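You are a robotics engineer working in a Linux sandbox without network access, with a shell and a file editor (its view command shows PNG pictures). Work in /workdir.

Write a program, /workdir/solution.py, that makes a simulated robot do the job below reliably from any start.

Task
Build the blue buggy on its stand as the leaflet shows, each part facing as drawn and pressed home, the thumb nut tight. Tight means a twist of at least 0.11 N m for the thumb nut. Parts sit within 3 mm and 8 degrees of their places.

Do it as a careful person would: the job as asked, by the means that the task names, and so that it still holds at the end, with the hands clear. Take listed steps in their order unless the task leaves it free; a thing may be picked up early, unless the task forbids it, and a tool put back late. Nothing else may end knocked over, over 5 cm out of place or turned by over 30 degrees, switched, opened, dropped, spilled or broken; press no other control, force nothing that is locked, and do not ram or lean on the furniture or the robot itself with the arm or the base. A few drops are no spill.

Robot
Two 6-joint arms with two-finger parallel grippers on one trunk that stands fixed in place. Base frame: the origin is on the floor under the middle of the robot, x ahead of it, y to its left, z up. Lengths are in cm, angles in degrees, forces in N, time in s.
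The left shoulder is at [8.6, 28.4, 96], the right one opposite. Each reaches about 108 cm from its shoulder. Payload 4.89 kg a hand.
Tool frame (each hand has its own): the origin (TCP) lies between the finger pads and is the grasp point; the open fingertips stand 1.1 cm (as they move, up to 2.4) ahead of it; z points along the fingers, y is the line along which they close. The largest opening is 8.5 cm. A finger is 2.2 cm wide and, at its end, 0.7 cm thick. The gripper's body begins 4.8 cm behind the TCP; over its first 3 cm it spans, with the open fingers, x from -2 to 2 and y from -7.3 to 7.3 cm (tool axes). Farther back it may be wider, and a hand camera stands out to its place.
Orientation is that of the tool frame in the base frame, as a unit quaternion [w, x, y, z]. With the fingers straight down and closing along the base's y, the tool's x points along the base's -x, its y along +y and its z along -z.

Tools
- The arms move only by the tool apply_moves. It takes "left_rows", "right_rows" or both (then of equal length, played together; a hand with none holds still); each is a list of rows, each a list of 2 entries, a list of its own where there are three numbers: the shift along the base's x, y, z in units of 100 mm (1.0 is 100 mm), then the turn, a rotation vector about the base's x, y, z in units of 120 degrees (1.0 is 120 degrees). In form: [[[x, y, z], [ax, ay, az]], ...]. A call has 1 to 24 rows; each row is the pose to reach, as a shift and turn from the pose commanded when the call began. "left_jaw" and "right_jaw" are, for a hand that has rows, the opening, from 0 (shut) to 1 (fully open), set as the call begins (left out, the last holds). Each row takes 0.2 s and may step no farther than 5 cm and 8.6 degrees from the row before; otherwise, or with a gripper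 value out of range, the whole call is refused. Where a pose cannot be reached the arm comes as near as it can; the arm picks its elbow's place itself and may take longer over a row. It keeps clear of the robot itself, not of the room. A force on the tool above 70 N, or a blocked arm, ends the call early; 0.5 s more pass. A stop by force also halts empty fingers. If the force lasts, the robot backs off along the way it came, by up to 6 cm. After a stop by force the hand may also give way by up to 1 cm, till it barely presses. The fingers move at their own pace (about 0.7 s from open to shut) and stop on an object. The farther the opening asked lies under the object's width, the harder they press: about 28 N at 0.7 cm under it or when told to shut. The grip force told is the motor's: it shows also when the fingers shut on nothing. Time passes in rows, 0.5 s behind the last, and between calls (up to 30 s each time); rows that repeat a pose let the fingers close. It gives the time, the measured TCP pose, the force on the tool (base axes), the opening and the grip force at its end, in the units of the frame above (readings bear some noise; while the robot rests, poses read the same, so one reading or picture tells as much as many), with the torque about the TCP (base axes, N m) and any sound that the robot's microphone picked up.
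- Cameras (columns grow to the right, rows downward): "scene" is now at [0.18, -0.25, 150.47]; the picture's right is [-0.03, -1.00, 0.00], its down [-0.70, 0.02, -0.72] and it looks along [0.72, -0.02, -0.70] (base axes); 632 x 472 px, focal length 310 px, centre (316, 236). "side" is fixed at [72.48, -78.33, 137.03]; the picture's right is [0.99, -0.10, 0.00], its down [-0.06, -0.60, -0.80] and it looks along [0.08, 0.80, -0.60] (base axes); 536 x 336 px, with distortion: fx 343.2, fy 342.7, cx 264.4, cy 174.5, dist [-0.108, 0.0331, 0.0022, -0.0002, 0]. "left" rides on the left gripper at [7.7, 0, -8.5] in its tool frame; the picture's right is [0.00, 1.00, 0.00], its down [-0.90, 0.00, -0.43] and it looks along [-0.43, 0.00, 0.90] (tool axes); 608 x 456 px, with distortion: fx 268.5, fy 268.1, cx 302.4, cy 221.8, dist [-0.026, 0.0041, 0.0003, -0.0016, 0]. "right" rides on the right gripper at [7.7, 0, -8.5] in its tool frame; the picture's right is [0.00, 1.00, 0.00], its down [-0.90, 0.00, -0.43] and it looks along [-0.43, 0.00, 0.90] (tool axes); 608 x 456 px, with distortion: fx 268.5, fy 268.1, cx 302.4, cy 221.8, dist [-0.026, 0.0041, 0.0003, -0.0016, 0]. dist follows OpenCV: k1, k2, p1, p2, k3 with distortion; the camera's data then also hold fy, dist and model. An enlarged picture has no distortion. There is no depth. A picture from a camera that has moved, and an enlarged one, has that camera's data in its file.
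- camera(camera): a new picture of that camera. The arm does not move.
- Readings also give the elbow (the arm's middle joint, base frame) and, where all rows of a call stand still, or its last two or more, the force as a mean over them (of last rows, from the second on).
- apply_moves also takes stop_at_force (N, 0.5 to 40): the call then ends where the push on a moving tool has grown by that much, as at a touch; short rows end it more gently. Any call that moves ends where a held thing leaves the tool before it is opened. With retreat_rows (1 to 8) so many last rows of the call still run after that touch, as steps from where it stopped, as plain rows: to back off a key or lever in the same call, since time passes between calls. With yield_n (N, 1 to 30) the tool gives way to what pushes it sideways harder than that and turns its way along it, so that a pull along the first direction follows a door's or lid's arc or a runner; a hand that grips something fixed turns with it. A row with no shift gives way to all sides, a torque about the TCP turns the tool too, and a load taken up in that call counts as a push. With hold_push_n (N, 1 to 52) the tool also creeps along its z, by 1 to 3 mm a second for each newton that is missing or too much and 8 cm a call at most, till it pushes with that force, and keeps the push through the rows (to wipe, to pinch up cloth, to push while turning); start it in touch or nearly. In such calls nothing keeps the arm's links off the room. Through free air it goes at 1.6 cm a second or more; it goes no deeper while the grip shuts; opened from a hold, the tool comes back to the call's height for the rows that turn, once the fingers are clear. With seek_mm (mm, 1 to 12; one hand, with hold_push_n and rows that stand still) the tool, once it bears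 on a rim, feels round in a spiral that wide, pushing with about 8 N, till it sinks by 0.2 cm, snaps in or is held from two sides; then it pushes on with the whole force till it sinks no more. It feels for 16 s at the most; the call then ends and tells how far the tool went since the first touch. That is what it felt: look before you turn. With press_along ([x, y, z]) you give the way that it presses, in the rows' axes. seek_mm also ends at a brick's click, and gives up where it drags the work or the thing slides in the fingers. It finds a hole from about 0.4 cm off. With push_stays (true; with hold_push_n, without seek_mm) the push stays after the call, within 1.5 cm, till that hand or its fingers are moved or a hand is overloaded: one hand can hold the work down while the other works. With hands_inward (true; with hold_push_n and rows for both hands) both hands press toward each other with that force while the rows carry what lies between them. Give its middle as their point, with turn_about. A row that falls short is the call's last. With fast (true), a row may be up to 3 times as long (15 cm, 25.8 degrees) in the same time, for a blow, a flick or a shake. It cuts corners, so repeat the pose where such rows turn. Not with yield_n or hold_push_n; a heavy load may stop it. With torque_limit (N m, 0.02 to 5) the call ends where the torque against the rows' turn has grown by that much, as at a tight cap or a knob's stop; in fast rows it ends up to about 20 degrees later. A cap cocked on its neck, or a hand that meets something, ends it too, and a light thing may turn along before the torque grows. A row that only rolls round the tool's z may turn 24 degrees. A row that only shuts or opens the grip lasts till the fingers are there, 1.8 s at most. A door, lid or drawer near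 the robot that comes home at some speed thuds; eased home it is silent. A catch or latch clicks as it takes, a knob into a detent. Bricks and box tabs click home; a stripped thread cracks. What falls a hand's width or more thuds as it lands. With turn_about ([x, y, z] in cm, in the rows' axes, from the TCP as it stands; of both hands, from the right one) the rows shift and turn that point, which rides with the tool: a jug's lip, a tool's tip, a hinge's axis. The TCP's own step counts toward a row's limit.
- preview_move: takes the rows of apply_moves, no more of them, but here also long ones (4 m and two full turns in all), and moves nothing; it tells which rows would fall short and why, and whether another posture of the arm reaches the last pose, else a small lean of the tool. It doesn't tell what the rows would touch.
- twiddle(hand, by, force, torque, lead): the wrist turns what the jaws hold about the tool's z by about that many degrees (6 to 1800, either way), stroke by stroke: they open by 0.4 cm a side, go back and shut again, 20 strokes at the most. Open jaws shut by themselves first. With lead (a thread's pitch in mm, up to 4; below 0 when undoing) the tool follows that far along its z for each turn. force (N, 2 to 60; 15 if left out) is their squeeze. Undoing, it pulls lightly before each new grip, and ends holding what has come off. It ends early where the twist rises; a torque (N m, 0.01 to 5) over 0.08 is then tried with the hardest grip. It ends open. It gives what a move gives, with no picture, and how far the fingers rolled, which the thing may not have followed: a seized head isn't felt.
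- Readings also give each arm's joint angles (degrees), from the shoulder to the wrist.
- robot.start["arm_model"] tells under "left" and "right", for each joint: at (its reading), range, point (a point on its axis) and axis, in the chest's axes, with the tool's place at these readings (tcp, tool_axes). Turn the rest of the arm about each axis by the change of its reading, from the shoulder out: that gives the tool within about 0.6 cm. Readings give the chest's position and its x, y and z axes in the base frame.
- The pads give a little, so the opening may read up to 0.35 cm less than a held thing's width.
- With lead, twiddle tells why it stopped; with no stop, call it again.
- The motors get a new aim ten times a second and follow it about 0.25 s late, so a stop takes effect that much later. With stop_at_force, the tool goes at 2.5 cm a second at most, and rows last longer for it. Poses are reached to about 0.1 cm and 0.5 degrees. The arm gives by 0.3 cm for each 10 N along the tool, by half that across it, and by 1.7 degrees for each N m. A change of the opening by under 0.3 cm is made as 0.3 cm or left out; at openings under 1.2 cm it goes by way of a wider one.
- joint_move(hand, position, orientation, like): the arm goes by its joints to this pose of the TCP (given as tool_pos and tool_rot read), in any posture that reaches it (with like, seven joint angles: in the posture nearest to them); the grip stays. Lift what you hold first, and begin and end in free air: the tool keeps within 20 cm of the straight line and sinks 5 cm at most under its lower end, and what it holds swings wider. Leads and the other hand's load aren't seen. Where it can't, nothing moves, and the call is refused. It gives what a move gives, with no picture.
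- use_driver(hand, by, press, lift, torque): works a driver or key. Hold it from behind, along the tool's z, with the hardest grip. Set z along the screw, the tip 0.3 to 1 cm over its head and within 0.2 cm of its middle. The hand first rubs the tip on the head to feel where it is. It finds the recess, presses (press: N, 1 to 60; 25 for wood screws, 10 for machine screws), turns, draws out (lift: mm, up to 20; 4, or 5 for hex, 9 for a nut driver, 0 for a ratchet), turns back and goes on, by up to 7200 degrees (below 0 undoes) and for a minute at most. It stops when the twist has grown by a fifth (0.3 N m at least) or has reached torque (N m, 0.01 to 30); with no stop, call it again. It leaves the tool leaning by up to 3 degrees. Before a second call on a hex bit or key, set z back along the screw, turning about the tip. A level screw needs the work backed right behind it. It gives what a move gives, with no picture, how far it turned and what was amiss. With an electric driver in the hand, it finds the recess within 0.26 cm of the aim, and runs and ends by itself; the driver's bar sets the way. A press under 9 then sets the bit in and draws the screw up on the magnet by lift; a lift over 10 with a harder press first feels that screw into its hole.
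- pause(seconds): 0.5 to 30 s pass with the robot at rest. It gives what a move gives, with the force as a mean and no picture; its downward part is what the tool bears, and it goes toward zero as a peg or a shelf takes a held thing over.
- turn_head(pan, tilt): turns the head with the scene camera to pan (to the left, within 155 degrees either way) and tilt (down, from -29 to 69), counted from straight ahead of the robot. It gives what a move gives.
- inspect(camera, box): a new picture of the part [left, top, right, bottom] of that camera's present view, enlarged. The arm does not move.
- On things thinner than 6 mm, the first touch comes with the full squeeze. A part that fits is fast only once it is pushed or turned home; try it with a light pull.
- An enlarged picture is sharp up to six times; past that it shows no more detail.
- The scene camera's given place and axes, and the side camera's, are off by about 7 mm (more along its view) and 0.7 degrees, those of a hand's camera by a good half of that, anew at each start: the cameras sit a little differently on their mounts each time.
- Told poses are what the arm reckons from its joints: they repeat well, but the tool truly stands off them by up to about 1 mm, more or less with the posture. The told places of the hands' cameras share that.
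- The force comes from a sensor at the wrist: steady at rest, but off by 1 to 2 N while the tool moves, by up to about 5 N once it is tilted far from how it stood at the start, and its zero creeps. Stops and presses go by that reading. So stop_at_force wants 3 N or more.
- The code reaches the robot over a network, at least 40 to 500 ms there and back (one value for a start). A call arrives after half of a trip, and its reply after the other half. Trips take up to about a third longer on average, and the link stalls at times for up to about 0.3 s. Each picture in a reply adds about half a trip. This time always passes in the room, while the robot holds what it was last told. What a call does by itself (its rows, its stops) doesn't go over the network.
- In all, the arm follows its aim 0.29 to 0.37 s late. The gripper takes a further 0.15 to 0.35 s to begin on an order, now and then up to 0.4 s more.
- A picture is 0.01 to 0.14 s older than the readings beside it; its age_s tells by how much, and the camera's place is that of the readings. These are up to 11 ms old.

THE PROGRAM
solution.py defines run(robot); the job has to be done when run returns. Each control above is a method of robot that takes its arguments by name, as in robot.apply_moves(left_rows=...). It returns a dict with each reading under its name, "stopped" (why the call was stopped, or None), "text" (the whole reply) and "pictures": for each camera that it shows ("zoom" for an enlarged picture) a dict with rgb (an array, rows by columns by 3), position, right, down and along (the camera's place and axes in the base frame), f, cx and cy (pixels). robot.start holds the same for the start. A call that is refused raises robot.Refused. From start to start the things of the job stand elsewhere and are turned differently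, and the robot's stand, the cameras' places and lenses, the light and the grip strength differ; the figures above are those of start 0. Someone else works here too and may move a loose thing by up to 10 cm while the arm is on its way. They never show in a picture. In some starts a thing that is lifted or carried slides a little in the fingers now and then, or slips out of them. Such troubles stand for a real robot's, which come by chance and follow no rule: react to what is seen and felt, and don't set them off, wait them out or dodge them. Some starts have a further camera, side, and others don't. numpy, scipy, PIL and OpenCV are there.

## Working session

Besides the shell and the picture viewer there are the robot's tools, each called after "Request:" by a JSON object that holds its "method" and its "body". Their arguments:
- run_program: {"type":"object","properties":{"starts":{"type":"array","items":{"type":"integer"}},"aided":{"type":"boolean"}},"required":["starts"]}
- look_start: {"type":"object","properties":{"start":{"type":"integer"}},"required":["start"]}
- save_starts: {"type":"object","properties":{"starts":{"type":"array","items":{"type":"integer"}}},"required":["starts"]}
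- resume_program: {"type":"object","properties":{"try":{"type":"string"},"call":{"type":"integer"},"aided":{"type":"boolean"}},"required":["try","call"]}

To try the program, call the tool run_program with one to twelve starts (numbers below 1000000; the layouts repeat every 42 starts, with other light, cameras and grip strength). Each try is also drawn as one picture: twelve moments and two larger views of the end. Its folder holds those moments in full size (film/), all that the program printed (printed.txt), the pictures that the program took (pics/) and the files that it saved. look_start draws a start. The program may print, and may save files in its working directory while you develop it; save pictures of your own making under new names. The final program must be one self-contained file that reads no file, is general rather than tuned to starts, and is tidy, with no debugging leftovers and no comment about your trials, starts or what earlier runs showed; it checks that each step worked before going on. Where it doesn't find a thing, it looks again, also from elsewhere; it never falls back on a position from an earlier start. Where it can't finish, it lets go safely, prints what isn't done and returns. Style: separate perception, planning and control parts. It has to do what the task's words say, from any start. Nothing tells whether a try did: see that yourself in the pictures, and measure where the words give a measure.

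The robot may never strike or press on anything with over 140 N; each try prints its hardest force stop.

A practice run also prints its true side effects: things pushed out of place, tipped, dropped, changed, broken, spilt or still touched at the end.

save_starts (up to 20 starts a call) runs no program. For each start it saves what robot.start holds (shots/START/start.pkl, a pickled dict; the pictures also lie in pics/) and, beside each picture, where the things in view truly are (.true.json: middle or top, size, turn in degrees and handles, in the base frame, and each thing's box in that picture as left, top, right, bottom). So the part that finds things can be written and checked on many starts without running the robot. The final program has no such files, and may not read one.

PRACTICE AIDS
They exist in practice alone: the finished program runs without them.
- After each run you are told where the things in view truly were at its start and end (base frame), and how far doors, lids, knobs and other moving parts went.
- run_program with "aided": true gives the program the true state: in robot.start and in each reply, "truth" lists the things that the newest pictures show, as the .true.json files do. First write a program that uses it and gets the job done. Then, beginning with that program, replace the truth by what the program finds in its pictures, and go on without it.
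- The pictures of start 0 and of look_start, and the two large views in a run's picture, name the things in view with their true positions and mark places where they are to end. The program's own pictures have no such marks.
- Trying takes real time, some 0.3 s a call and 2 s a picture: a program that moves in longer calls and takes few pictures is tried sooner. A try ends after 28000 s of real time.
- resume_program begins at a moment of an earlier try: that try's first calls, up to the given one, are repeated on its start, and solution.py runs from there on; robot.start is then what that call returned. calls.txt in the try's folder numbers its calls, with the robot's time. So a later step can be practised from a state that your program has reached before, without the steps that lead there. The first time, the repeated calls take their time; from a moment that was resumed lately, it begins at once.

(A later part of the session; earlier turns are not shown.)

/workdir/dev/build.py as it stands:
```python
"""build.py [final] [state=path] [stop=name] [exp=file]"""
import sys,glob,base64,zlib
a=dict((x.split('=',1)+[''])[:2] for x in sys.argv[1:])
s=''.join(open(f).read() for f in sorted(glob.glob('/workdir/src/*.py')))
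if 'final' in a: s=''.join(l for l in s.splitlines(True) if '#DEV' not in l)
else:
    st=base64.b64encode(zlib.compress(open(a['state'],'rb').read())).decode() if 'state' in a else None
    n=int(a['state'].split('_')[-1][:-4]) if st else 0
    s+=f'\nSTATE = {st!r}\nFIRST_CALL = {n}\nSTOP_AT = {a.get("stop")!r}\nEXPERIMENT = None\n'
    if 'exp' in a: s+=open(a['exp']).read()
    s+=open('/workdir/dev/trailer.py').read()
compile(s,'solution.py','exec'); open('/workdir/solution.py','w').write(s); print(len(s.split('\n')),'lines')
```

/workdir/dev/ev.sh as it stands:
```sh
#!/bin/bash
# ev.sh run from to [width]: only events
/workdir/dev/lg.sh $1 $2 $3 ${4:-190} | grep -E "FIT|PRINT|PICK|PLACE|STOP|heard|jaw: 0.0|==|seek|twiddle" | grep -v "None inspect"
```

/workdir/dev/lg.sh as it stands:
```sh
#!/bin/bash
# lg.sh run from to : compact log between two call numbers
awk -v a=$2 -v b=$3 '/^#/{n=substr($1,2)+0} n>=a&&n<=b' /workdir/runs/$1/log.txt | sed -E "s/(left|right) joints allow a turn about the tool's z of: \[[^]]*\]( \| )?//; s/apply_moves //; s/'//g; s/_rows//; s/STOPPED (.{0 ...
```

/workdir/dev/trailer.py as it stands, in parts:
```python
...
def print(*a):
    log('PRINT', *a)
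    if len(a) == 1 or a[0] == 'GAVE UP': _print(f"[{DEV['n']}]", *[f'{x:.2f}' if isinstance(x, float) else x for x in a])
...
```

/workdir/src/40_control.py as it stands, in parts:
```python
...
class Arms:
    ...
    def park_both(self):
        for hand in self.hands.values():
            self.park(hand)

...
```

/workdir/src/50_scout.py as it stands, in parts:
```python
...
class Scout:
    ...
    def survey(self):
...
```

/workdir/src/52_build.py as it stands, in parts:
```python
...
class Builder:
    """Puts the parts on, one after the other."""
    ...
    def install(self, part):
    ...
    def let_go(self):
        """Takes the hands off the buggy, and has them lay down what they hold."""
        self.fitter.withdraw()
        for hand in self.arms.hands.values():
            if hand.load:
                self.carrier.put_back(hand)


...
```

```bash
cd /workdir; cat > dev/x_lamps.py <<'EOF'
def EXPERIMENT(robot):
    b = Builder(robot); b.scout.survey()
    for part in b.world.parts[10:]: b.install(part)
    b.let_go(); b.arms.park_both()
    print('fitted ' + str([p.fitted and p.fast for p in b.world.parts[10:]]))
EOF
python3 dev/build.py exp=dev/x_lamps.py
```

```text
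3006 lines
```

Request:
{"method": "run_program", "body": {"starts": [134,139,151,57,127,147,92,91]}}

```text
start 134: the program ran to its end; ended at 2367 s after 1106 calls; force stops 0; side effects: kit lamp0 is still touched; picture: runs/025_start134/film.png
truly, at the start (base frame, cm): gear motor middle [87.5, 26.0, 75.7], turned 172.0 degrees; gear motor middle [85.9, -25.9, 75.7], turned 4.0 degrees; motor clamp middle [72.3, 24.5, 75.8], turned -93.0 degrees; buggy wheel middle [87.0, 15.6, 77.4], turned 1.0 degrees; head lamp middle [69.1, 12.2, 75.3], turned 34.0 degrees; buggy wheel middle [86.0, -15.5, 77.4], turned 4.0 degrees; head lamp middle [68.8, -8.2, 74.9], turned 96.0 degrees; thumb nut middle [76.9, -21.1, 75.3], turned 14.0 degrees; orange battery pack middle [67.6, -18.4, 75.5], turned -168.0 degrees; kit controller middle [79.8, 25.6, 76.2], turned -93.0 degrees; driver shield middle [83.4, -34.6, 75.1], turned -21.0 degrees; distance sensor middle [80.1, 13.6, 75.3], turned -130.0 degrees; plug-in receiver middle [89.4, -31.8, 74.7], turned 86.0 degrees; chassis parts card middle [80.3, 20.5, 75.1], turned -93.0 degrees; power parts card middle [79.0, -20.0, 74.8], turned -90.0 degrees; buggy chassis middle [78.3, 0.0, 79.8], turned -90.0 degrees
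truly, at the end (base frame, cm): gear motor middle [87.5, 26.0, 75.7], turned 171.0 degrees; gear motor middle [85.9, -25.9, 75.7], turned 4.0 degrees; motor clamp middle [72.3, 24.5, 75.8], turned -93.0 degrees; buggy wheel middle [87.0, 15.6, 77.4], turned 172.0 degrees; head lamp middle [71.1, 5.3, 82.3], turned -104.0 degrees; buggy wheel middle [86.0, -15.5, 77.4], turned 10.0 degrees; head lamp middle [69.1, -2.2, 80.2], turned -103.0 degrees; thumb nut middle [76.9, -21.1, 75.3], turned 14.0 degrees; orange battery pack middle [67.6, -18.4, 75.5], turned -168.0 degrees; kit controller middle [79.8, 25.6, 76.2], turned -93.0 degrees; driver shield middle [83.4, -34.6, 75.1], turned -21.0 degrees; distance sensor middle [69.7, 1.6, 80.6], turned -106.0 degrees; plug-in receiver middle [89.4, -31.8, 74.7], turned 86.0 degrees; buggy chassis middle [78.4, -0.6, 80.4], turned -104.0 degrees; build stand middle [79.3, 0.2, 76.5], turned -91.0 degrees; chassis parts card middle [80.3, 20.5, 75.1], turned -93.0 degrees
[120] distance sensor: it has slipped out of the fingers
[225] right lamp: it has shifted in the fingers
[285] right lamp: it has shifted in the fingers
[360] right lamp: it doesn't go in
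[447] right lamp: it doesn't go in
[496] right lamp: the chassis isn't where it was
[537] right lamp: the chassis isn't where it was
[576] right lamp: the chassis isn't where it was
[649] right lamp: it doesn't show in the fingers
[687] right lamp: it doesn't show in the fingers
[771] left lamp: the chassis isn't where it was
[808] left lamp: the chassis isn't where it was
[846] left lamp: the chassis isn't where it was
[884] left lamp: the chassis isn't where it was
[921] left lamp: the chassis isn't where it was
[958] left lamp: the chassis isn't where it was
[995] left lamp: the chassis isn't where it was
[1032] left lamp: the chassis isn't where it was
[1069] left lamp: the chassis isn't where it was
[1106] left lamp: the chassis isn't where it was
[1106] GAVE UP the left lamp couldn't be put on
[1106] Traceback (most recent call last):
  File "solution.py", line 3002, in run
    try: (EXPERIMENT or _run)(robot)
         ~~~~~~~~~~~~~~~~~~~~^^^^^^^
  File "solution.py", line 2880, in EXPERIMENT
    for part in b.world.parts[10:]: b.install(part)
                                    ~~~~~~~~~^^^^^^
  File "solution.py", line 2972, in install
    try: _install(self, part)
         ~~~~~~~~^^^^^^^^^^^^
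  File "solution.py", line 2795, in install
    raise Setback(f"the {part.slot.name} couldn't be put on")
<run_path>.Setback: the left lamp couldn't be put on

calls 1106 pictures 263 real 2942

start 139: the program ran to its end; ended at 616 s after 305 calls; force stops 0; side effects: kit chassis on the floor; kit sonar on the floor; picture: runs/025_start139/film.png
truly, at the start (base frame, cm): gear motor middle [89.2, 30.7, 75.7], turned 180.0 degrees; gear motor middle [90.9, -20.9, 75.7], turned 3.0 degrees; motor clamp middle [74.4, 26.9, 75.8], turned -85.0 degrees; buggy wheel middle [90.3, 20.4, 77.4], turned 10.0 degrees; head lamp middle [95.8, 17.3, 74.9], turned -160.0 degrees; buggy wheel middle [91.0, -10.5, 77.4], turned 4.0 degrees; head lamp middle [75.9, -15.7, 75.3], turned -69.0 degrees; thumb nut middle [82.6, -16.2, 75.3], turned -83.0 degrees; orange battery pack middle [78.7, -4.3, 75.4], turned 3.0 degrees; kit controller middle [81.7, 29.2, 76.2], turned -85.0 degrees; driver shield middle [100.7, -18.1, 75.1], turned -51.0 degrees; distance sensor middle [83.6, 23.1, 75.3], turned -162.0 degrees; plug-in receiver middle [84.1, -26.9, 74.7], turned -69.0 degrees; chassis parts card middle [82.9, 24.2, 75.1], turned -85.0 degrees; buggy chassis middle [83.3, 5.0, 79.8], turned -90.0 degrees
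truly, at the end (base frame, cm): gear motor middle [89.2, 30.7, 75.7], turned 180.0 degrees; gear motor middle [90.9, -20.9, 75.7], turned 3.0 degrees; motor clamp middle [74.4, 26.9, 75.8], turned -85.0 degrees; buggy wheel middle [90.3, 20.4, 77.4], turned 10.0 degrees; head lamp middle [95.8, 17.3, 74.9], turned -160.0 degrees; buggy wheel middle [91.0, -10.5, 77.4], turned 4.0 degrees; head lamp middle [76.0, -15.7, 75.3], turned -70.0 degrees; thumb nut middle [82.6, -16.2, 75.3], turned -83.0 degrees; orange battery pack middle [78.7, -4.3, 75.4], turned 3.0 degrees; kit controller middle [81.7, 29.2, 76.2], turned -85.0 degrees; driver shield middle [100.7, -18.1, 75.1], turned -51.0 degrees; distance sensor middle [45.8, -24.3, 3.6], turned -87.0 degrees; plug-in receiver middle [84.1, -26.9, 74.7], turned -69.0 degrees; chassis parts card middle [82.9, 24.2, 75.1], turned -85.0 degrees; build stand middle [84.1, 5.0, 76.5], turned -90.0 degrees; green plug middle [113.0, 39.9, 74.5], turned -90.0 degrees
[138] distance sensor: it doesn't show in the fingers
[225] right lamp: the chassis isn't where it was
[266] right lamp: the chassis isn't where it was
[283] right lamp: the chassis isn't to be found
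[294] right lamp: the chassis isn't to be found
[305] right lamp: the chassis isn't to be found
[305] GAVE UP the right lamp couldn't be put on
[305] Traceback (most recent call last):
  File "solution.py", line 3002, in run
    try: (EXPERIMENT or _run)(robot)
         ~~~~~~~~~~~~~~~~~~~~^^^^^^^
  File "solution.py", line 2880, in EXPERIMENT
    for part in b.world.parts[10:]: b.install(part)
                                    ~~~~~~~~~^^^^^^
  File "solution.py", line 2972, in install
    try: _install(self, part)
         ~~~~~~~~^^^^^^^^^^^^
  File "solution.py", line 2795, in install
    raise Setback(f"the {part.slot.name} couldn't be put on")
<run_path>.Setback: the right lamp couldn't be put on

calls 305 pictures 94 real 789

start 151: the program ran to its end; ended at 874 s after 463 calls; force stops 0; side effects: kit lamp1 is still touched; picture: runs/025_start151/film.png
truly, at the start (base frame, cm): gear motor middle [86.8, 26.9, 75.7], turned 174.0 degrees; gear motor middle [85.9, -25.9, 75.7], turned 2.0 degrees; motor clamp middle [71.6, 24.7, 75.8], turned -91.0 degrees; buggy wheel middle [86.7, 16.5, 77.4], turned 4.0 degrees; head lamp middle [87.1, 10.0, 74.9], turned 131.0 degrees; buggy wheel middle [86.0, -15.5, 77.4], turned 4.0 degrees; head lamp middle [65.7, -15.1, 74.7], turned -101.0 degrees; thumb nut middle [72.7, -13.5, 75.3], turned -53.0 degrees; orange battery pack middle [91.8, -11.2, 75.4], turned 20.0 degrees; kit controller middle [79.1, 26.2, 76.2], turned -91.0 degrees; driver shield middle [90.8, -32.3, 75.1], turned -74.0 degrees; distance sensor middle [78.9, 12.0, 75.3], turned 120.0 degrees; plug-in receiver middle [92.3, -25.1, 74.7], turned -117.0 degrees; power parts card middle [79.0, -20.0, 74.8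], turned -90.0 degrees; buggy chassis middle [78.3, 0.0, 79.8], turned -90.0 degrees; chassis parts card middle [79.8, 21.1, 75.1], turned -91.0 degrees
truly, at the end (base frame, cm): gear motor middle [86.8, 26.9, 75.7], turned 175.0 degrees; gear motor middle [85.9, -25.9, 75.7], turned 2.0 degrees; motor clamp middle [71.6, 24.7, 75.8], turned -91.0 degrees; buggy wheel middle [86.7, 16.5, 77.4], turned 4.0 degrees; head lamp middle [87.1, 10.0, 74.9], turned 131.0 degrees; buggy wheel middle [86.0, -15.5, 77.4], turned 4.0 degrees; head lamp middle [68.6, -5.5, 82.2], turned -58.0 degrees; thumb nut middle [72.7, -13.5, 75.3], turned -53.0 degrees; orange battery pack middle [91.8, -11.2, 75.4], turned 20.0 degrees; kit controller middle [79.1, 26.2, 76.2], turned -91.0 degrees; driver shield middle [90.8, -32.3, 75.1], turned -74.0 degrees; distance sensor middle [66.4, -2.8, 80.6], turned -56.0 degrees; plug-in receiver middle [92.3, -25.1, 74.7], turned -117.0 degrees; buggy chassis middle [73.8, 2.3, 80.3], turned -54.0 degrees; build stand middle [79.0, 0.0, 76.5], turned -90.0 degrees; power parts card middle [79.0, -20.0, 74.8], turned -90.0 degrees
[109] distance sensor: the fingers met something on their way down
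[186] right lamp: the chassis isn't where it was
[214] right lamp: the chassis isn't where it was
[247] right lamp: the chassis isn't where it was
[276] right lamp: the chassis isn't where it was
[305] right lamp: the chassis isn't where it was
[334] right lamp: the chassis isn't where it was
[363] right lamp: the chassis isn't where it was
[392] right lamp: the chassis isn't where it was
[425] right lamp: the chassis isn't where it was
[463] right lamp: the chassis isn't where it was
[463] GAVE UP the right lamp couldn't be put on
[463] Traceback (most recent call last):
  File "solution.py", line 3002, in run
    try: (EXPERIMENT or _run)(robot)
         ~~~~~~~~~~~~~~~~~~~~^^^^^^^
  File "solution.py", line 2880, in EXPERIMENT
    for part in b.world.parts[10:]: b.install(part)
                                    ~~~~~~~~~^^^^^^
  File "solution.py", line 2972, in install
    try: _install(self, part)
         ~~~~~~~~^^^^^^^^^^^^
  File "solution.py", line 2795, in install
    raise Setback(f"the {part.slot.name} couldn't be put on")
<run_path>.Setback: the right lamp couldn't be put on

calls 463 pictures 138 real 1116

start 57: the program ran to its end; ended at 938 s after 510 calls; force stops 0; side effects: kit lamp1 is still touched; picture: runs/025_start57/film.png
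truly, at the start (base frame, cm): gear motor middle [85.9, 20.3, 75.7], turned 172.0 degrees; gear motor middle [85.9, -30.9, 75.7], turned 1.0 degrees; motor clamp middle [70.7, 18.6, 75.8], turned -93.0 degrees; buggy wheel middle [85.6, 9.9, 77.4], turned 2.0 degrees; head lamp middle [66.4, 22.3, 74.9], turned -151.0 degrees; buggy wheel middle [86.0, -20.5, 77.4], turned 4.0 degrees; head lamp middle [66.3, -23.5, 75.4], turned -106.0 degrees; thumb nut middle [89.9, -15.5, 75.3], turned 39.0 degrees; orange battery pack middle [77.4, -16.7, 75.5], turned -117.0 degrees; kit controller middle [78.2, 19.8, 76.2], turned -93.0 degrees; driver shield middle [77.2, -36.1, 75.3], turned 0.0 degrees; distance sensor middle [77.3, 10.2, 76.6], turned -93.0 degrees; plug-in receiver middle [69.5, -37.7, 74.7], turned -166.0 degrees; chassis parts card middle [78.8, 14.7, 75.1], turned -93.0 degrees; buggy chassis middle [78.3, -5.0, 79.8], turned -90.0 degrees; power parts card middle [79.0, -25.0, 74.8], turned -90.0 degrees
truly, at the end (base frame, cm): gear motor middle [85.9, 20.3, 75.7], turned 172.0 degrees; gear motor middle [85.9, -30.9, 75.7], turned 1.0 degrees; motor clamp middle [70.7, 18.6, 75.8], turned -93.0 degrees; buggy wheel middle [85.6, 9.9, 77.4], turned 2.0 degrees; head lamp middle [66.4, 22.3, 74.9], turned -151.0 degrees; buggy wheel middle [86.0, -20.5, 77.4], turned 8.0 degrees; head lamp middle [67.5, -9.0, 82.0], turned -63.0 degrees; thumb nut middle [89.9, -15.5, 75.3], turned 39.0 degrees; orange battery pack middle [77.4, -16.7, 75.5], turned -117.0 degrees; kit controller middle [78.2, 19.8, 76.2], turned -93.0 degrees; driver shield middle [77.2, -36.1, 75.3], turned 0.0 degrees; distance sensor middle [65.3, -6.0, 80.2], turned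 -62.0 degrees; plug-in receiver middle [69.5, -37.7, 74.7], turned -166.0 degrees; buggy chassis middle [73.3, -2.0, 80.4], turned -63.0 degrees; build stand middle [79.0, -5.0, 76.5], turned -90.0 degrees; power parts card middle [79.0, -25.0, 74.8], turned -90.0 degrees
[139] right lamp: the fingers can't get at it
[201] right lamp: the chassis isn't where it was
[238] right lamp: the chassis isn't where it was
[272] right lamp: the chassis isn't where it was
[306] right lamp: the chassis isn't where it was
[340] right lamp: the chassis isn't where it was
[374] right lamp: the chassis isn't where it was
[408] right lamp: the chassis isn't where it was
[442] right lamp: the chassis isn't where it was
[476] right lamp: the chassis isn't where it was
[510] right lamp: the chassis isn't where it was
[510] GAVE UP the right lamp couldn't be put on
[510] Traceback (most recent call last):
  File "solution.py", line 3002, in run
    try: (EXPERIMENT or _run)(robot)
         ~~~~~~~~~~~~~~~~~~~~^^^^^^^
  File "solution.py", line 2880, in EXPERIMENT
    for part in b.world.parts[10:]: b.install(part)
                                    ~~~~~~~~~^^^^^^
  File "solution.py", line 2972, in install
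    try: _install(self, part)
         ~~~~~~~~^^^^^^^^^^^^
  File "solution.py", line 2795, in install
    raise Setback(f"the {part.slot.name} couldn't be put on")
<run_path>.Setback: the right lamp couldn't be put on

calls 510 pictures 138 real 1257

start 127: the program ran to its end; ended at 667 s after 359 calls; force stops 0; side effects: none; picture: runs/025_start127/film.png
truly, at the start (base frame, cm): gear motor middle [85.9, 25.9, 75.7], turned 175.0 degrees; gear motor middle [86.2, -25.8, 75.7], turned 3.0 degrees; motor clamp middle [70.8, 23.5, 75.8], turned -90.0 degrees; buggy wheel middle [86.0, 15.5, 77.4], turned 5.0 degrees; head lamp middle [91.3, 12.0, 74.8], turned 20.0 degrees; buggy wheel middle [86.2, -15.4, 77.4], turned 5.0 degrees; head lamp middle [65.5, -13.3, 74.7], turned 108.0 degrees; thumb nut middle [79.6, -19.6, 75.3], turned 127.0 degrees; orange battery pack middle [76.2, -13.3, 75.5], turned 159.0 degrees; kit controller middle [78.2, 25.1, 76.2], turned -90.0 degrees; driver shield middle [77.3, -31.9, 75.1], turned -100.0 degrees; distance sensor middle [75.7, 13.7, 75.5], turned -82.0 degrees; plug-in receiver middle [87.9, -33.6, 74.7], turned 8.0 degrees; power parts card middle [79.3, -20.0, 74.8], turned -89.0 degrees; buggy chassis middle [78.3, 0.0, 79.8], turned -90.0 degrees; chassis parts card middle [79.0, 20.0, 75.1], turned -90.0 degrees
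truly, at the end (base frame, cm): gear motor middle [85.9, 25.9, 75.7], turned 174.0 degrees; gear motor middle [86.2, -25.8, 75.7], turned 1.0 degrees; motor clamp middle [70.8, 23.5, 75.8], turned -90.0 degrees; buggy wheel middle [86.0, 15.5, 77.4], turned 5.0 degrees; head lamp middle [73.2, -18.3, 76.0], turned -57.0 degrees; buggy wheel middle [86.2, -15.4, 77.4], turned 5.0 degrees; head lamp middle [82.3, -16.4, 78.4], turned -16.0 degrees; thumb nut middle [79.7, -19.6, 75.3], turned 127.0 degrees; orange battery pack middle [76.2, -13.3, 75.5], turned 159.0 degrees; kit controller middle [78.2, 25.1, 76.2], turned -90.0 degrees; driver shield middle [77.3, -31.9, 75.1], turned -100.0 degrees; distance sensor middle [78.9, -15.8, 80.0], turned -18.0 degrees; plug-in receiver middle [87.9, -33.6, 74.7], turned 8.0 degrees; buggy chassis middle [80.9, -7.1, 78.7], turned -17.0 degrees; build stand middle [80.0, 0.1, 76.5], turned -87.0 degrees; power parts card middle [79.3, -20.0, 74.8], turned -89.0 degrees
[269] left lamp: the chassis isn't where it was
[318] left lamp: the chassis isn't where it was
[336] left lamp: the chassis isn't to be found
[348] left lamp: the chassis isn't to be found
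[359] left lamp: the chassis isn't to be found
[359] GAVE UP the left lamp couldn't be put on
[359] Traceback (most recent call last):
  File "solution.py", line 3002, in run
    try: (EXPERIMENT or _run)(robot)
         ~~~~~~~~~~~~~~~~~~~~^^^^^^^
  File "solution.py", line 2880, in EXPERIMENT
    for part in b.world.parts[10:]: b.install(part)
                                    ~~~~~~~~~^^^^^^
  File "solution.py", line 2972, in install
    try: _install(self, part)
         ~~~~~~~~^^^^^^^^^^^^
  File "solution.py", line 2795, in install
    raise Setback(f"the {part.slot.name} couldn't be put on")
<run_path>.Setback: the left lamp couldn't be put on

calls 359 pictures 107 real 867

start 147: the program ran to its end; ended at 461 s after 225 calls; force stops 0; side effects: kit chassis on the floor; kit sonar on the floor; picture: runs/025_start147/film.png
truly, at the start (base frame, cm): gear motor middle [87.2, 25.7, 75.7], turned 165.0 degrees; gear motor middle [85.9, -25.9, 75.7], turned 5.0 degrees; motor clamp middle [71.9, 26.0, 75.8], turned -100.0 degrees; buggy wheel middle [85.4, 15.4, 77.4], turned -6.0 degrees; head lamp middle [86.0, 32.5, 74.7], turned 145.0 degrees; buggy wheel middle [86.0, -15.5, 77.4], turned 4.0 degrees; head lamp middle [66.4, -14.9, 74.8], turned -178.0 degrees; thumb nut middle [77.7, -13.3, 75.3], turned -40.0 degrees; orange battery pack middle [86.9, -20.2, 75.5], turned -169.0 degrees; kit controller middle [79.5, 26.3, 76.2], turned -100.0 degrees; driver shield middle [66.1, -32.1, 75.1], turned -90.0 degrees; distance sensor middle [77.5, 14.0, 75.5], turned 47.0 degrees; plug-in receiver middle [91.4, -33.0, 74.7], turned -173.0 degrees; chassis parts card middle [79.3, 21.1, 75.1], turned -100.0 degrees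; buggy chassis middle [78.3, 0.0, 79.8], turned -90.0 degrees; power parts card middle [79.0, -20.0, 74.8], turned -90.0 degrees
truly, at the end (base frame, cm): gear motor middle [87.2, 25.7, 75.7], turned 164.0 degrees; gear motor middle [85.9, -25.9, 75.7], turned 4.0 degrees; motor clamp middle [71.9, 26.0, 75.8], turned -100.0 degrees; buggy wheel middle [85.4, 15.4, 77.4], turned -6.0 degrees; head lamp middle [86.0, 32.5, 74.7], turned 145.0 degrees; buggy wheel middle [86.0, -15.5, 77.4], turned 4.0 degrees; head lamp middle [66.3, -14.8, 74.8], turned -175.0 degrees; thumb nut middle [77.7, -13.3, 75.3], turned -40.0 degrees; orange battery pack middle [86.9, -20.2, 75.5], turned -169.0 degrees; kit controller middle [79.5, 26.3, 76.2], turned -100.0 degrees; driver shield middle [66.1, -32.1, 75.1], turned -90.0 degrees; distance sensor middle [45.7, 3.8, 3.6], turned -166.0 degrees; plug-in receiver middle [91.4, -33.0, 74.7], turned -173.0 degrees; build stand middle [79.0, 0.0, 76.5], turned -90.0 degrees; power parts card middle [79.0, -20.0, 74.8], turned -90.0 degrees; chassis parts card middle [79.3, 21.1, 75.1], turned -100.0 degrees
[186] right lamp: the chassis isn't where it was
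[204] right lamp: the chassis isn't to be found
[214] right lamp: the chassis isn't to be found
[225] right lamp: the chassis isn't to be found
[225] GAVE UP the right lamp couldn't be put on
[225] Traceback (most recent call last):
  File "solution.py", line 3002, in run
    try: (EXPERIMENT or _run)(robot)
         ~~~~~~~~~~~~~~~~~~~~^^^^^^^
  File "solution.py", line 2880, in EXPERIMENT
    for part in b.world.parts[10:]: b.install(part)
                                    ~~~~~~~~~^^^^^^
  File "solution.py", line 2972, in install
    try: _install(self, part)
         ~~~~~~~~^^^^^^^^^^^^
  File "solution.py", line 2795, in install
    raise Setback(f"the {part.slot.name} couldn't be put on")
<run_path>.Setback: the right lamp couldn't be put on

calls 225 pictures 73 real 576

start 92: the program ran to its end; ended at 1477 s after 666 calls; force stops 0; side effects: kit lamp0 is still touched; picture: runs/025_start92/film.png
truly, at the start (base frame, cm): gear motor middle [87.5, 26.0, 75.7], turned 172.0 degrees; gear motor middle [85.9, -25.9, 75.7], turned 4.0 degrees; motor clamp middle [72.3, 24.5, 75.8], turned -93.0 degrees; buggy wheel middle [87.0, 15.6, 77.4], turned 1.0 degrees; head lamp middle [69.1, 12.2, 75.3], turned 34.0 degrees; buggy wheel middle [86.0, -15.5, 77.4], turned 4.0 degrees; head lamp middle [68.8, -8.2, 74.9], turned 96.0 degrees; thumb nut middle [76.9, -21.1, 75.3], turned 14.0 degrees; orange battery pack middle [67.6, -18.4, 75.5], turned -168.0 degrees; kit controller middle [79.8, 25.6, 76.2], turned -93.0 degrees; driver shield middle [83.4, -34.6, 75.1], turned -21.0 degrees; distance sensor middle [80.1, 13.6, 75.3], turned -130.0 degrees; plug-in receiver middle [89.4, -31.8, 74.7], turned 86.0 degrees;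 buggy chassis middle [78.3, 0.0, 79.8], turned -90.0 degrees; power parts card middle [79.0, -20.0, 74.8], turned -90.0 degrees; chassis parts card middle [80.3, 20.5, 75.1], turned -93.0 degrees
truly, at the end (base frame, cm): gear motor middle [87.5, 26.0, 75.7], turned 171.0 degrees; gear motor middle [85.9, -25.9, 75.7], turned 4.0 degrees; motor clamp middle [72.3, 24.5, 75.8], turned -93.0 degrees; buggy wheel middle [87.0, 15.6, 77.4], turned 126.0 degrees; head lamp middle [69.9, 3.6, 82.3], turned -89.0 degrees; buggy wheel middle [86.0, -15.5, 77.4], turned 4.0 degrees; head lamp middle [69.9, -4.1, 80.2], turned -89.0 degrees; thumb nut middle [76.9, -21.1, 75.3], turned 14.0 degrees; orange battery pack middle [67.6, -18.4, 75.5], turned -168.0 degrees; kit controller middle [79.8, 25.6, 76.2], turned -93.0 degrees; driver shield middle [83.4, -34.6, 75.1], turned -21.0 degrees; distance sensor middle [69.4, -0.3, 80.4], turned -90.0 degrees; plug-in receiver middle [89.4, -31.8, 74.7], turned 86.0 degrees; buggy chassis middle [78.4, -0.2, 80.1], turned -89.0 degrees; build stand middle [79.2, -0.2, 76.5], turned -89.0 degrees; chassis parts card middle [80.3, 20.5, 75.1], turned -93.0 degrees
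[226] left lamp: the chassis isn't where it was
[296] left lamp: the chassis isn't where it was
[345] left lamp: it has shifted in the fingers
[408] left lamp: the chassis isn't where it was
[447] left lamp: the chassis isn't where it was
[485] left lamp: the chassis isn't where it was
[524] left lamp: the chassis isn't where it was
[570] left lamp: the chassis isn't where it was
[627] left lamp: the chassis isn't where it was
[666] left lamp: the chassis isn't where it was
[666] GAVE UP the left lamp couldn't be put on
[666] Traceback (most recent call last):
  File "solution.py", line 3002, in run
    try: (EXPERIMENT or _run)(robot)
         ~~~~~~~~~~~~~~~~~~~~^^^^^^^
  File "solution.py", line 2880, in EXPERIMENT
    for part in b.world.parts[10:]: b.install(part)
                                    ~~~~~~~~~^^^^^^
  File "solution.py", line 2972, in install
    try: _install(self, part)
         ~~~~~~~~^^^^^^^^^^^^
  File "solution.py", line 2795, in install
    raise Setback(f"the {part.slot.name} couldn't be put on")
<run_path>.Setback: the left lamp couldn't be put on

calls 666 pictures 161 real 1874

start 91: the program ran to its end; ended at 773 s after 413 calls; force stops 0; side effects: none; picture: runs/025_start91/film.png
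truly, at the start (base frame, cm): gear motor middle [83.9, 25.3, 75.7], turned 177.0 degrees; gear motor middle [85.9, -25.9, 75.7], turned 3.0 degrees; motor clamp middle [68.9, 22.4, 75.8], turned -88.0 degrees; buggy wheel middle [84.3, 14.9, 77.4], turned 6.0 degrees; head lamp middle [70.9, 11.1, 75.3], turned 43.0 degrees; buggy wheel middle [86.0, -15.5, 77.4], turned 4.0 degrees; head lamp middle [66.4, -17.4, 74.7], turned -152.0 degrees; thumb nut middle [74.4, -8.1, 75.1], turned -3.0 degrees; orange battery pack middle [78.5, -15.2, 76.0], turned -90.0 degrees; kit controller middle [76.2, 24.2, 76.2], turned -88.0 degrees; driver shield middle [75.1, -34.8, 75.1], turned -172.0 degrees; distance sensor middle [85.0, 9.8, 75.3], turned 163.0 degrees; plug-in receiver middle [92.0, -25.3, 74.7], turned 55.0 degrees; power parts card middle [79.0, -20.0, 74.8], turned -90.0 degrees; buggy chassis middle [78.3, 0.0, 79.8], turned -90.0 degrees; chassis parts card middle [77.2, 19.2, 75.1], turned -88.0 degrees
truly, at the end (base frame, cm): gear motor middle [83.9, 25.3, 75.7], turned 177.0 degrees; gear motor middle [85.9, -25.9, 75.7], turned 1.0 degrees; motor clamp middle [68.9, 22.4, 75.8], turned -88.0 degrees; buggy wheel middle [84.3, 14.9, 77.4], turned 6.0 degrees; head lamp middle [71.1, -18.1, 76.4], turned -147.0 degrees; buggy wheel middle [86.0, -15.5, 77.4], turned 4.0 degrees; head lamp middle [58.3, -6.2, 76.7], turned -146.0 degrees; thumb nut middle [74.4, -8.1, 75.1], turned -3.0 degrees; orange battery pack middle [78.5, -15.2, 76.0], turned -90.0 degrees; kit controller middle [76.2, 24.2, 76.2], turned -88.0 degrees; driver shield middle [75.1, -34.8, 75.1], turned -172.0 degrees; distance sensor middle [61.4, -3.6, 77.6], turned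 -146.0 degrees; plug-in receiver middle [92.0, -25.3, 74.7], turned 55.0 degrees; buggy chassis middle [66.2, -11.2, 76.9], turned -147.0 degrees; build stand middle [79.1, -0.1, 76.5], turned -90.0 degrees; power parts card middle [79.0, -20.0, 74.8], turned -90.0 degrees
[209] left lamp: the fingers shut on something of another width
[283] left lamp: the chassis isn't where it was
[344] left lamp: the chassis isn't where it was
[385] left lamp: the chassis isn't where it was
[402] left lamp: the chassis isn't to be found
[413] left lamp: the chassis isn't to be found
[413] GAVE UP the left lamp couldn't be put on
[413] Traceback (most recent call last):
  File "solution.py", line 3002, in run
    try: (EXPERIMENT or _run)(robot)
         ~~~~~~~~~~~~~~~~~~~~^^^^^^^
  File "solution.py", line 2880, in EXPERIMENT
    for part in b.world.parts[10:]: b.install(part)
                                    ~~~~~~~~~^^^^^^
  File "solution.py", line 2972, in install
    try: _install(self, part)
         ~~~~~~~~^^^^^^^^^^^^
  File "solution.py", line 2795, in install
    raise Setback(f"the {part.slot.name} couldn't be put on")
<run_path>.Setback: the left lamp couldn't be put on

calls 413 pictures 117 real 1097
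```

```bash
cd /workdir; dev/ev.sh 025_start147 140 190 170 | grep -v "find_near\|FIT pick"; echo; for r in runs/025_*; do echo "== $r"; grep -E "PICK .*lamp|PLACE|find_near lamp|PRINT .*: " $r/log.txt | sed -n '/PICK right lamp/,$p' | awk '/PLACE slot=False.*up \[ ?-?0\.[0-9]* +-?0\.[0-9]* +1\. *\]/{print; f=1; next} f&&/find_near|PRINT/{print; f=0}' | cut -c1-150 | head -6; done
```

```text
#141 275.9 {left: 1, left_jaw: 0.0} -> [77.98, 37.06, 76.23] F[-0.5, 3.4, -1.6] gap 4.49  
   FIT find_in_hand sensor [143] e0.85 p0.73 n367 [79.99 36.02 78.16] up [ 1.  0. -0.] [-0.01  0.03 -0.02  0.06  0.12 -0.04]
   PLACE slot=True [69.8  -0.02 80.81] up [-0. -0.  1.] tilt 30
   FIT find_in_hand sensor [150] e0.80 p0.78 n368 [69.36  0.05 82.14] up [-0. -0.  1.] [-0.01  0.   -0.01 -0.05  0.14  0.01]
   FIT find_in_hand sensor [151] e0.79 p0.75 n369 [69.35  0.04 82.12] up [-0. -0.  1.] [-0.01 -0.   -0.   -0.03  0.11  0.02]
   FIT _line_up chassis [151] e0.80 p0.74 n247 [78.31  0.04 80.49] up [0. 0. 1.] [ 0.02  0.05 -0.02  0.02 -0.01 -0.01]
#153 299.6 {left: 8, stop_at_force: 4} -> [70.86, 0.01, 83.04] F[0.6, -2.9, 2.2] gap 4.49 STOPPED stopped in row 8 (left hand): force
PRINT distance sensor left 0.44
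#154 301.8 {left: 6, stop_at_force: 8} -> [70.87, -0.0, 82.88] F[0.3, -1.7, 2.4] gap 4.49 STOPPED stopped in row 6 (left hand): force
PRINT distance sensor left after push 0.28
#155 306.4 {stop_at_force: 12, left: 24} -> [70.9, 0.01, 82.55] F[0.7, -1.8, 2.3] gap 4.49 STOPPED stopped in row 19 (left hand): force
PRINT distance sensor force 12 True left -0.05
   FIT track_chassis chassis [159, 162] e0.74 p0.66 n598 [78.32  0.01 80.52] up [0.01 0.   1.  ] [ 0.04  0.02  0.02  0.18 -0.41 -0.14]
   FIT _check sensor [159, 162] e0.73 p0.67 n754 [69.37  0.03 80.33] up [-0.02  0.    1.  ] [ 0.02  0.01 -0.    0.47  0.84  0.24]
   FIT _check sensor [159, 162] e0.73 p0.67 n754 [69.37  0.03 80.33] up [-0.02  0.    1.  ] [ 0.02  0.02 -0.02  0.1   1.43  0.45]
   MISFIT distance sensor [-0.01  0.01  1.5 ] [ 0.02  0.02 -0.02  0.1   1.43  0.45]
===== install right lamp from call 162 real 401
   PICK right lamp right cost 17.4 hold 3.7 w 1.73 open 3.2 tilt 29 at [ 0.04 -2.38  1.07]
#169 333.0 {right: 1, right_jaw: 0.0} -> [66.16, -13.53, 77.33] F[0.7, -0.4, -0.7] gap 1.77  
   FIT find_in_hand lamp [171] e0.63 p0.09 n146 [ 65.38 -14.14  78.1 ] up [ 0.35 -0.9   0.27] [-0.13 -0.02  0.09 -0.02  0.17  0.12]
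   PLACE slot=True [69.71 -3.82 80.91] up [-0. -0.  1.] tilt 53
   FIT find_in_hand lamp [175] e0.73 p0.42 n147 [69.84 -3.84 82.29] up [-0.  0.  1.] [-0.   -0.03 -0.01 -0.07 -0.11  0.3 ]
   FIT find_in_hand lamp [176] e0.73 p0.39 n147 [69.84 -3.85 82.3 ] up [0. 0. 1.] [ 0.   -0.01  0.    0.01 -0.11  0.32]
   FIT _line_up chassis [176] e0.68 p0.84 n95 [78.26 -0.03 80.49] up [0. 0. 1.] [-0.04 -0.03 -0.01  0.   -0.01 -0.02]
#178 347.6 {right: 10, stop_at_force: 4} -> [69.72, -6.06, 82.68] F[-0.9, 0.1, 2.1] gap 1.77 STOPPED stopped in row 8 (right hand): force
PRINT right lamp left 0.66
#179 349.9 {right: 8, stop_at_force: 8} -> [69.7, -6.13, 82.45] F[-0.9, 0.5, 3.5] gap 1.77 STOPPED stopped in row 8 (right hand): force
PRINT right lamp left after push 0.43
#180 353.1 {stop_at_force: 12, right: 24} -> [69.69, -6.2, 82.39] F[-0.6, 1.1, 5.9] gap 1.73 STOPPED stopped in row 13 (right hand): force
PRINT right lamp force 12 False left 0.37
#181 356.9 {stop_at_force: 16, right: 24} -> [69.71, -6.33, 82.23] F[-3.1, -0.4, 7.0] gap 1.73 STOPPED stopped in row 15 (right hand): force
PRINT right lamp force 16 False left 0.21
PRINT right lamp force 20 False left -1.63
   FIT find_in_hand lamp [184] e0.75 p0.42 n96 [69.74 -4.33 78.67] up [-0. -0.  1.] [ 0.01  0.02 -0.   -0.01  0.03  0.23]
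   MISFIT right lamp [-1.6   0.49  0.56] [ 0.04 -0.49 -1.6  -0.01  0.12  0.54]
   FIT find_in_hand lamp [186] e0.73 p0.46 n135 [69.79 -4.31 82.01] up [-0. -0.  1.] [-0.    0.    0.   -0.09  0.08  0.17]
   FIT _line_up chassis [186] e0.07 p0.01 n76 [78.28  0.02 80.51] up [-0. -0.  1.] [-0.01  0.02  0.01 -0.    0.   -0.02]
PRINT right lamp: the chassis isnt where it was
#187 367.6 {right: 1, right_jaw: 0.0} -> [69.77, -6.55, 83.72] F[-1.0, 0.0, 0.5] gap 1.73  heard: thud, thud

== runs/025_start127
   PLACE slot=False [ 74.2  -17.98  76.61] up [0. 0. 1.] tilt 37
   FIT find_near lamp [172, 175] e0.62 p0.43 n385 [ 74.17 -18.    75.98] up [-0.02 -0.01  1.  ] [-0.02 -0.06 -0.07  1.64 -0.65  1.26]
   PLACE slot=False [ 73.15 -18.04  76.61] up [0. 0. 1.] tilt 45
   FIT find_near lamp [243, 246] e0.61 p0.59 n435 [ 73.11 -18.13  76.  ] up [ 0.02 -0.    1.  ] [-0.06 -0.05  0.01  0.41 -1.    3.63]
== runs/025_start134
   PLACE slot=False [ 79.99 -13.08  76.63] up [0. 0. 1.] tilt 45
   FIT find_near lamp [200, 203] e0.75 p0.61 n464 [ 79.9  -13.01  76.03] up [0.01 0.   1.  ] [-0.07  0.04 -0.02  0.19  0.04 -0.48]
   PLACE slot=False [ 77.03 -14.06  76.63] up [0. 0. 1.] tilt 60
   FIT find_near lamp [259, 262] e0.76 p0.51 n406 [ 76.99 -14.    76.05] up [ 0. -0.  1.] [-0.03  0.03 -0.01  0.08  0.23 -0.69]
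   PLACE slot=False [ 76.68 -34.06  76.04] up [0. 0. 1.] tilt 53
   FIT find_near lamp [481, 484] e0.69 p0.38 n475 [ 76.74 -34.03  75.48] up [ 0.01 -0.    1.  ] [ 0.   -0.01 -0.02  0.51 -0.56  0.18]
== runs/025_start139
== runs/025_start147
== runs/025_start151
== runs/025_start57
== runs/025_start91
   PLACE slot=False [ 73.95 -17.05  76.64] up [0. 0. 1.] tilt 53
   FIT find_near lamp [175, 178] e0.78 p0.45 n438 [ 73.81 -17.01  75.98] up [0.   0.01 1.  ] [-0.09  0.05 -0.05 -0.53  0.47 -0.22]
   PLACE slot=False [ 73.89 -17.01  76.64] up [0. 0. 1.] tilt 45
   FIT find_near lamp [257, 260] e0.73 p0.63 n486 [ 73.87 -17.03  76.05] up [ 0.01 -0.    1.  ] [-0.03 -0.01 -0.03 -0.47 -0.53  0.84]
== runs/025_start92
   PLACE slot=False [ 77.99 -13.04  76.7 ] up [0. 0. 1.] tilt 52
   FIT find_near lamp [157, 160] e0.65 p0.67 n441 [ 78.07 -13.02  75.98] up [ 0.01 -0.01  1.  ] [ 0.04 -0.02 -0.08  0.1  -0.43  0.91]
```

```bash
cd /workdir && python3 dev/build.py && wc solution.py && wc -l src/*.py && ls runs | tail -20
```

```text
3001 lines
  3000  16490 141541 solution.py
    18 src/00_head.py
   272 src/05_geometry.py
   404 src/10_kit.py
   204 src/20_views.py
   191 src/22_search.py
   316 src/24_world.py
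   154 src/30_kinematics.py
   373 src/32_grasps.py
   101 src/34_routes.py
   240 src/40_control.py
   184 src/50_scout.py
   415 src/52_build.py
  2872 total
024_start127
024_start130
024_start134
024_start137
024_start139
024_start143
024_start147
024_start149
024_start151
024_start153
024_start20
024_start57
025_start127
025_start134
025_start139
025_start147
025_start151
025_start57
025_start91
025_start92
```

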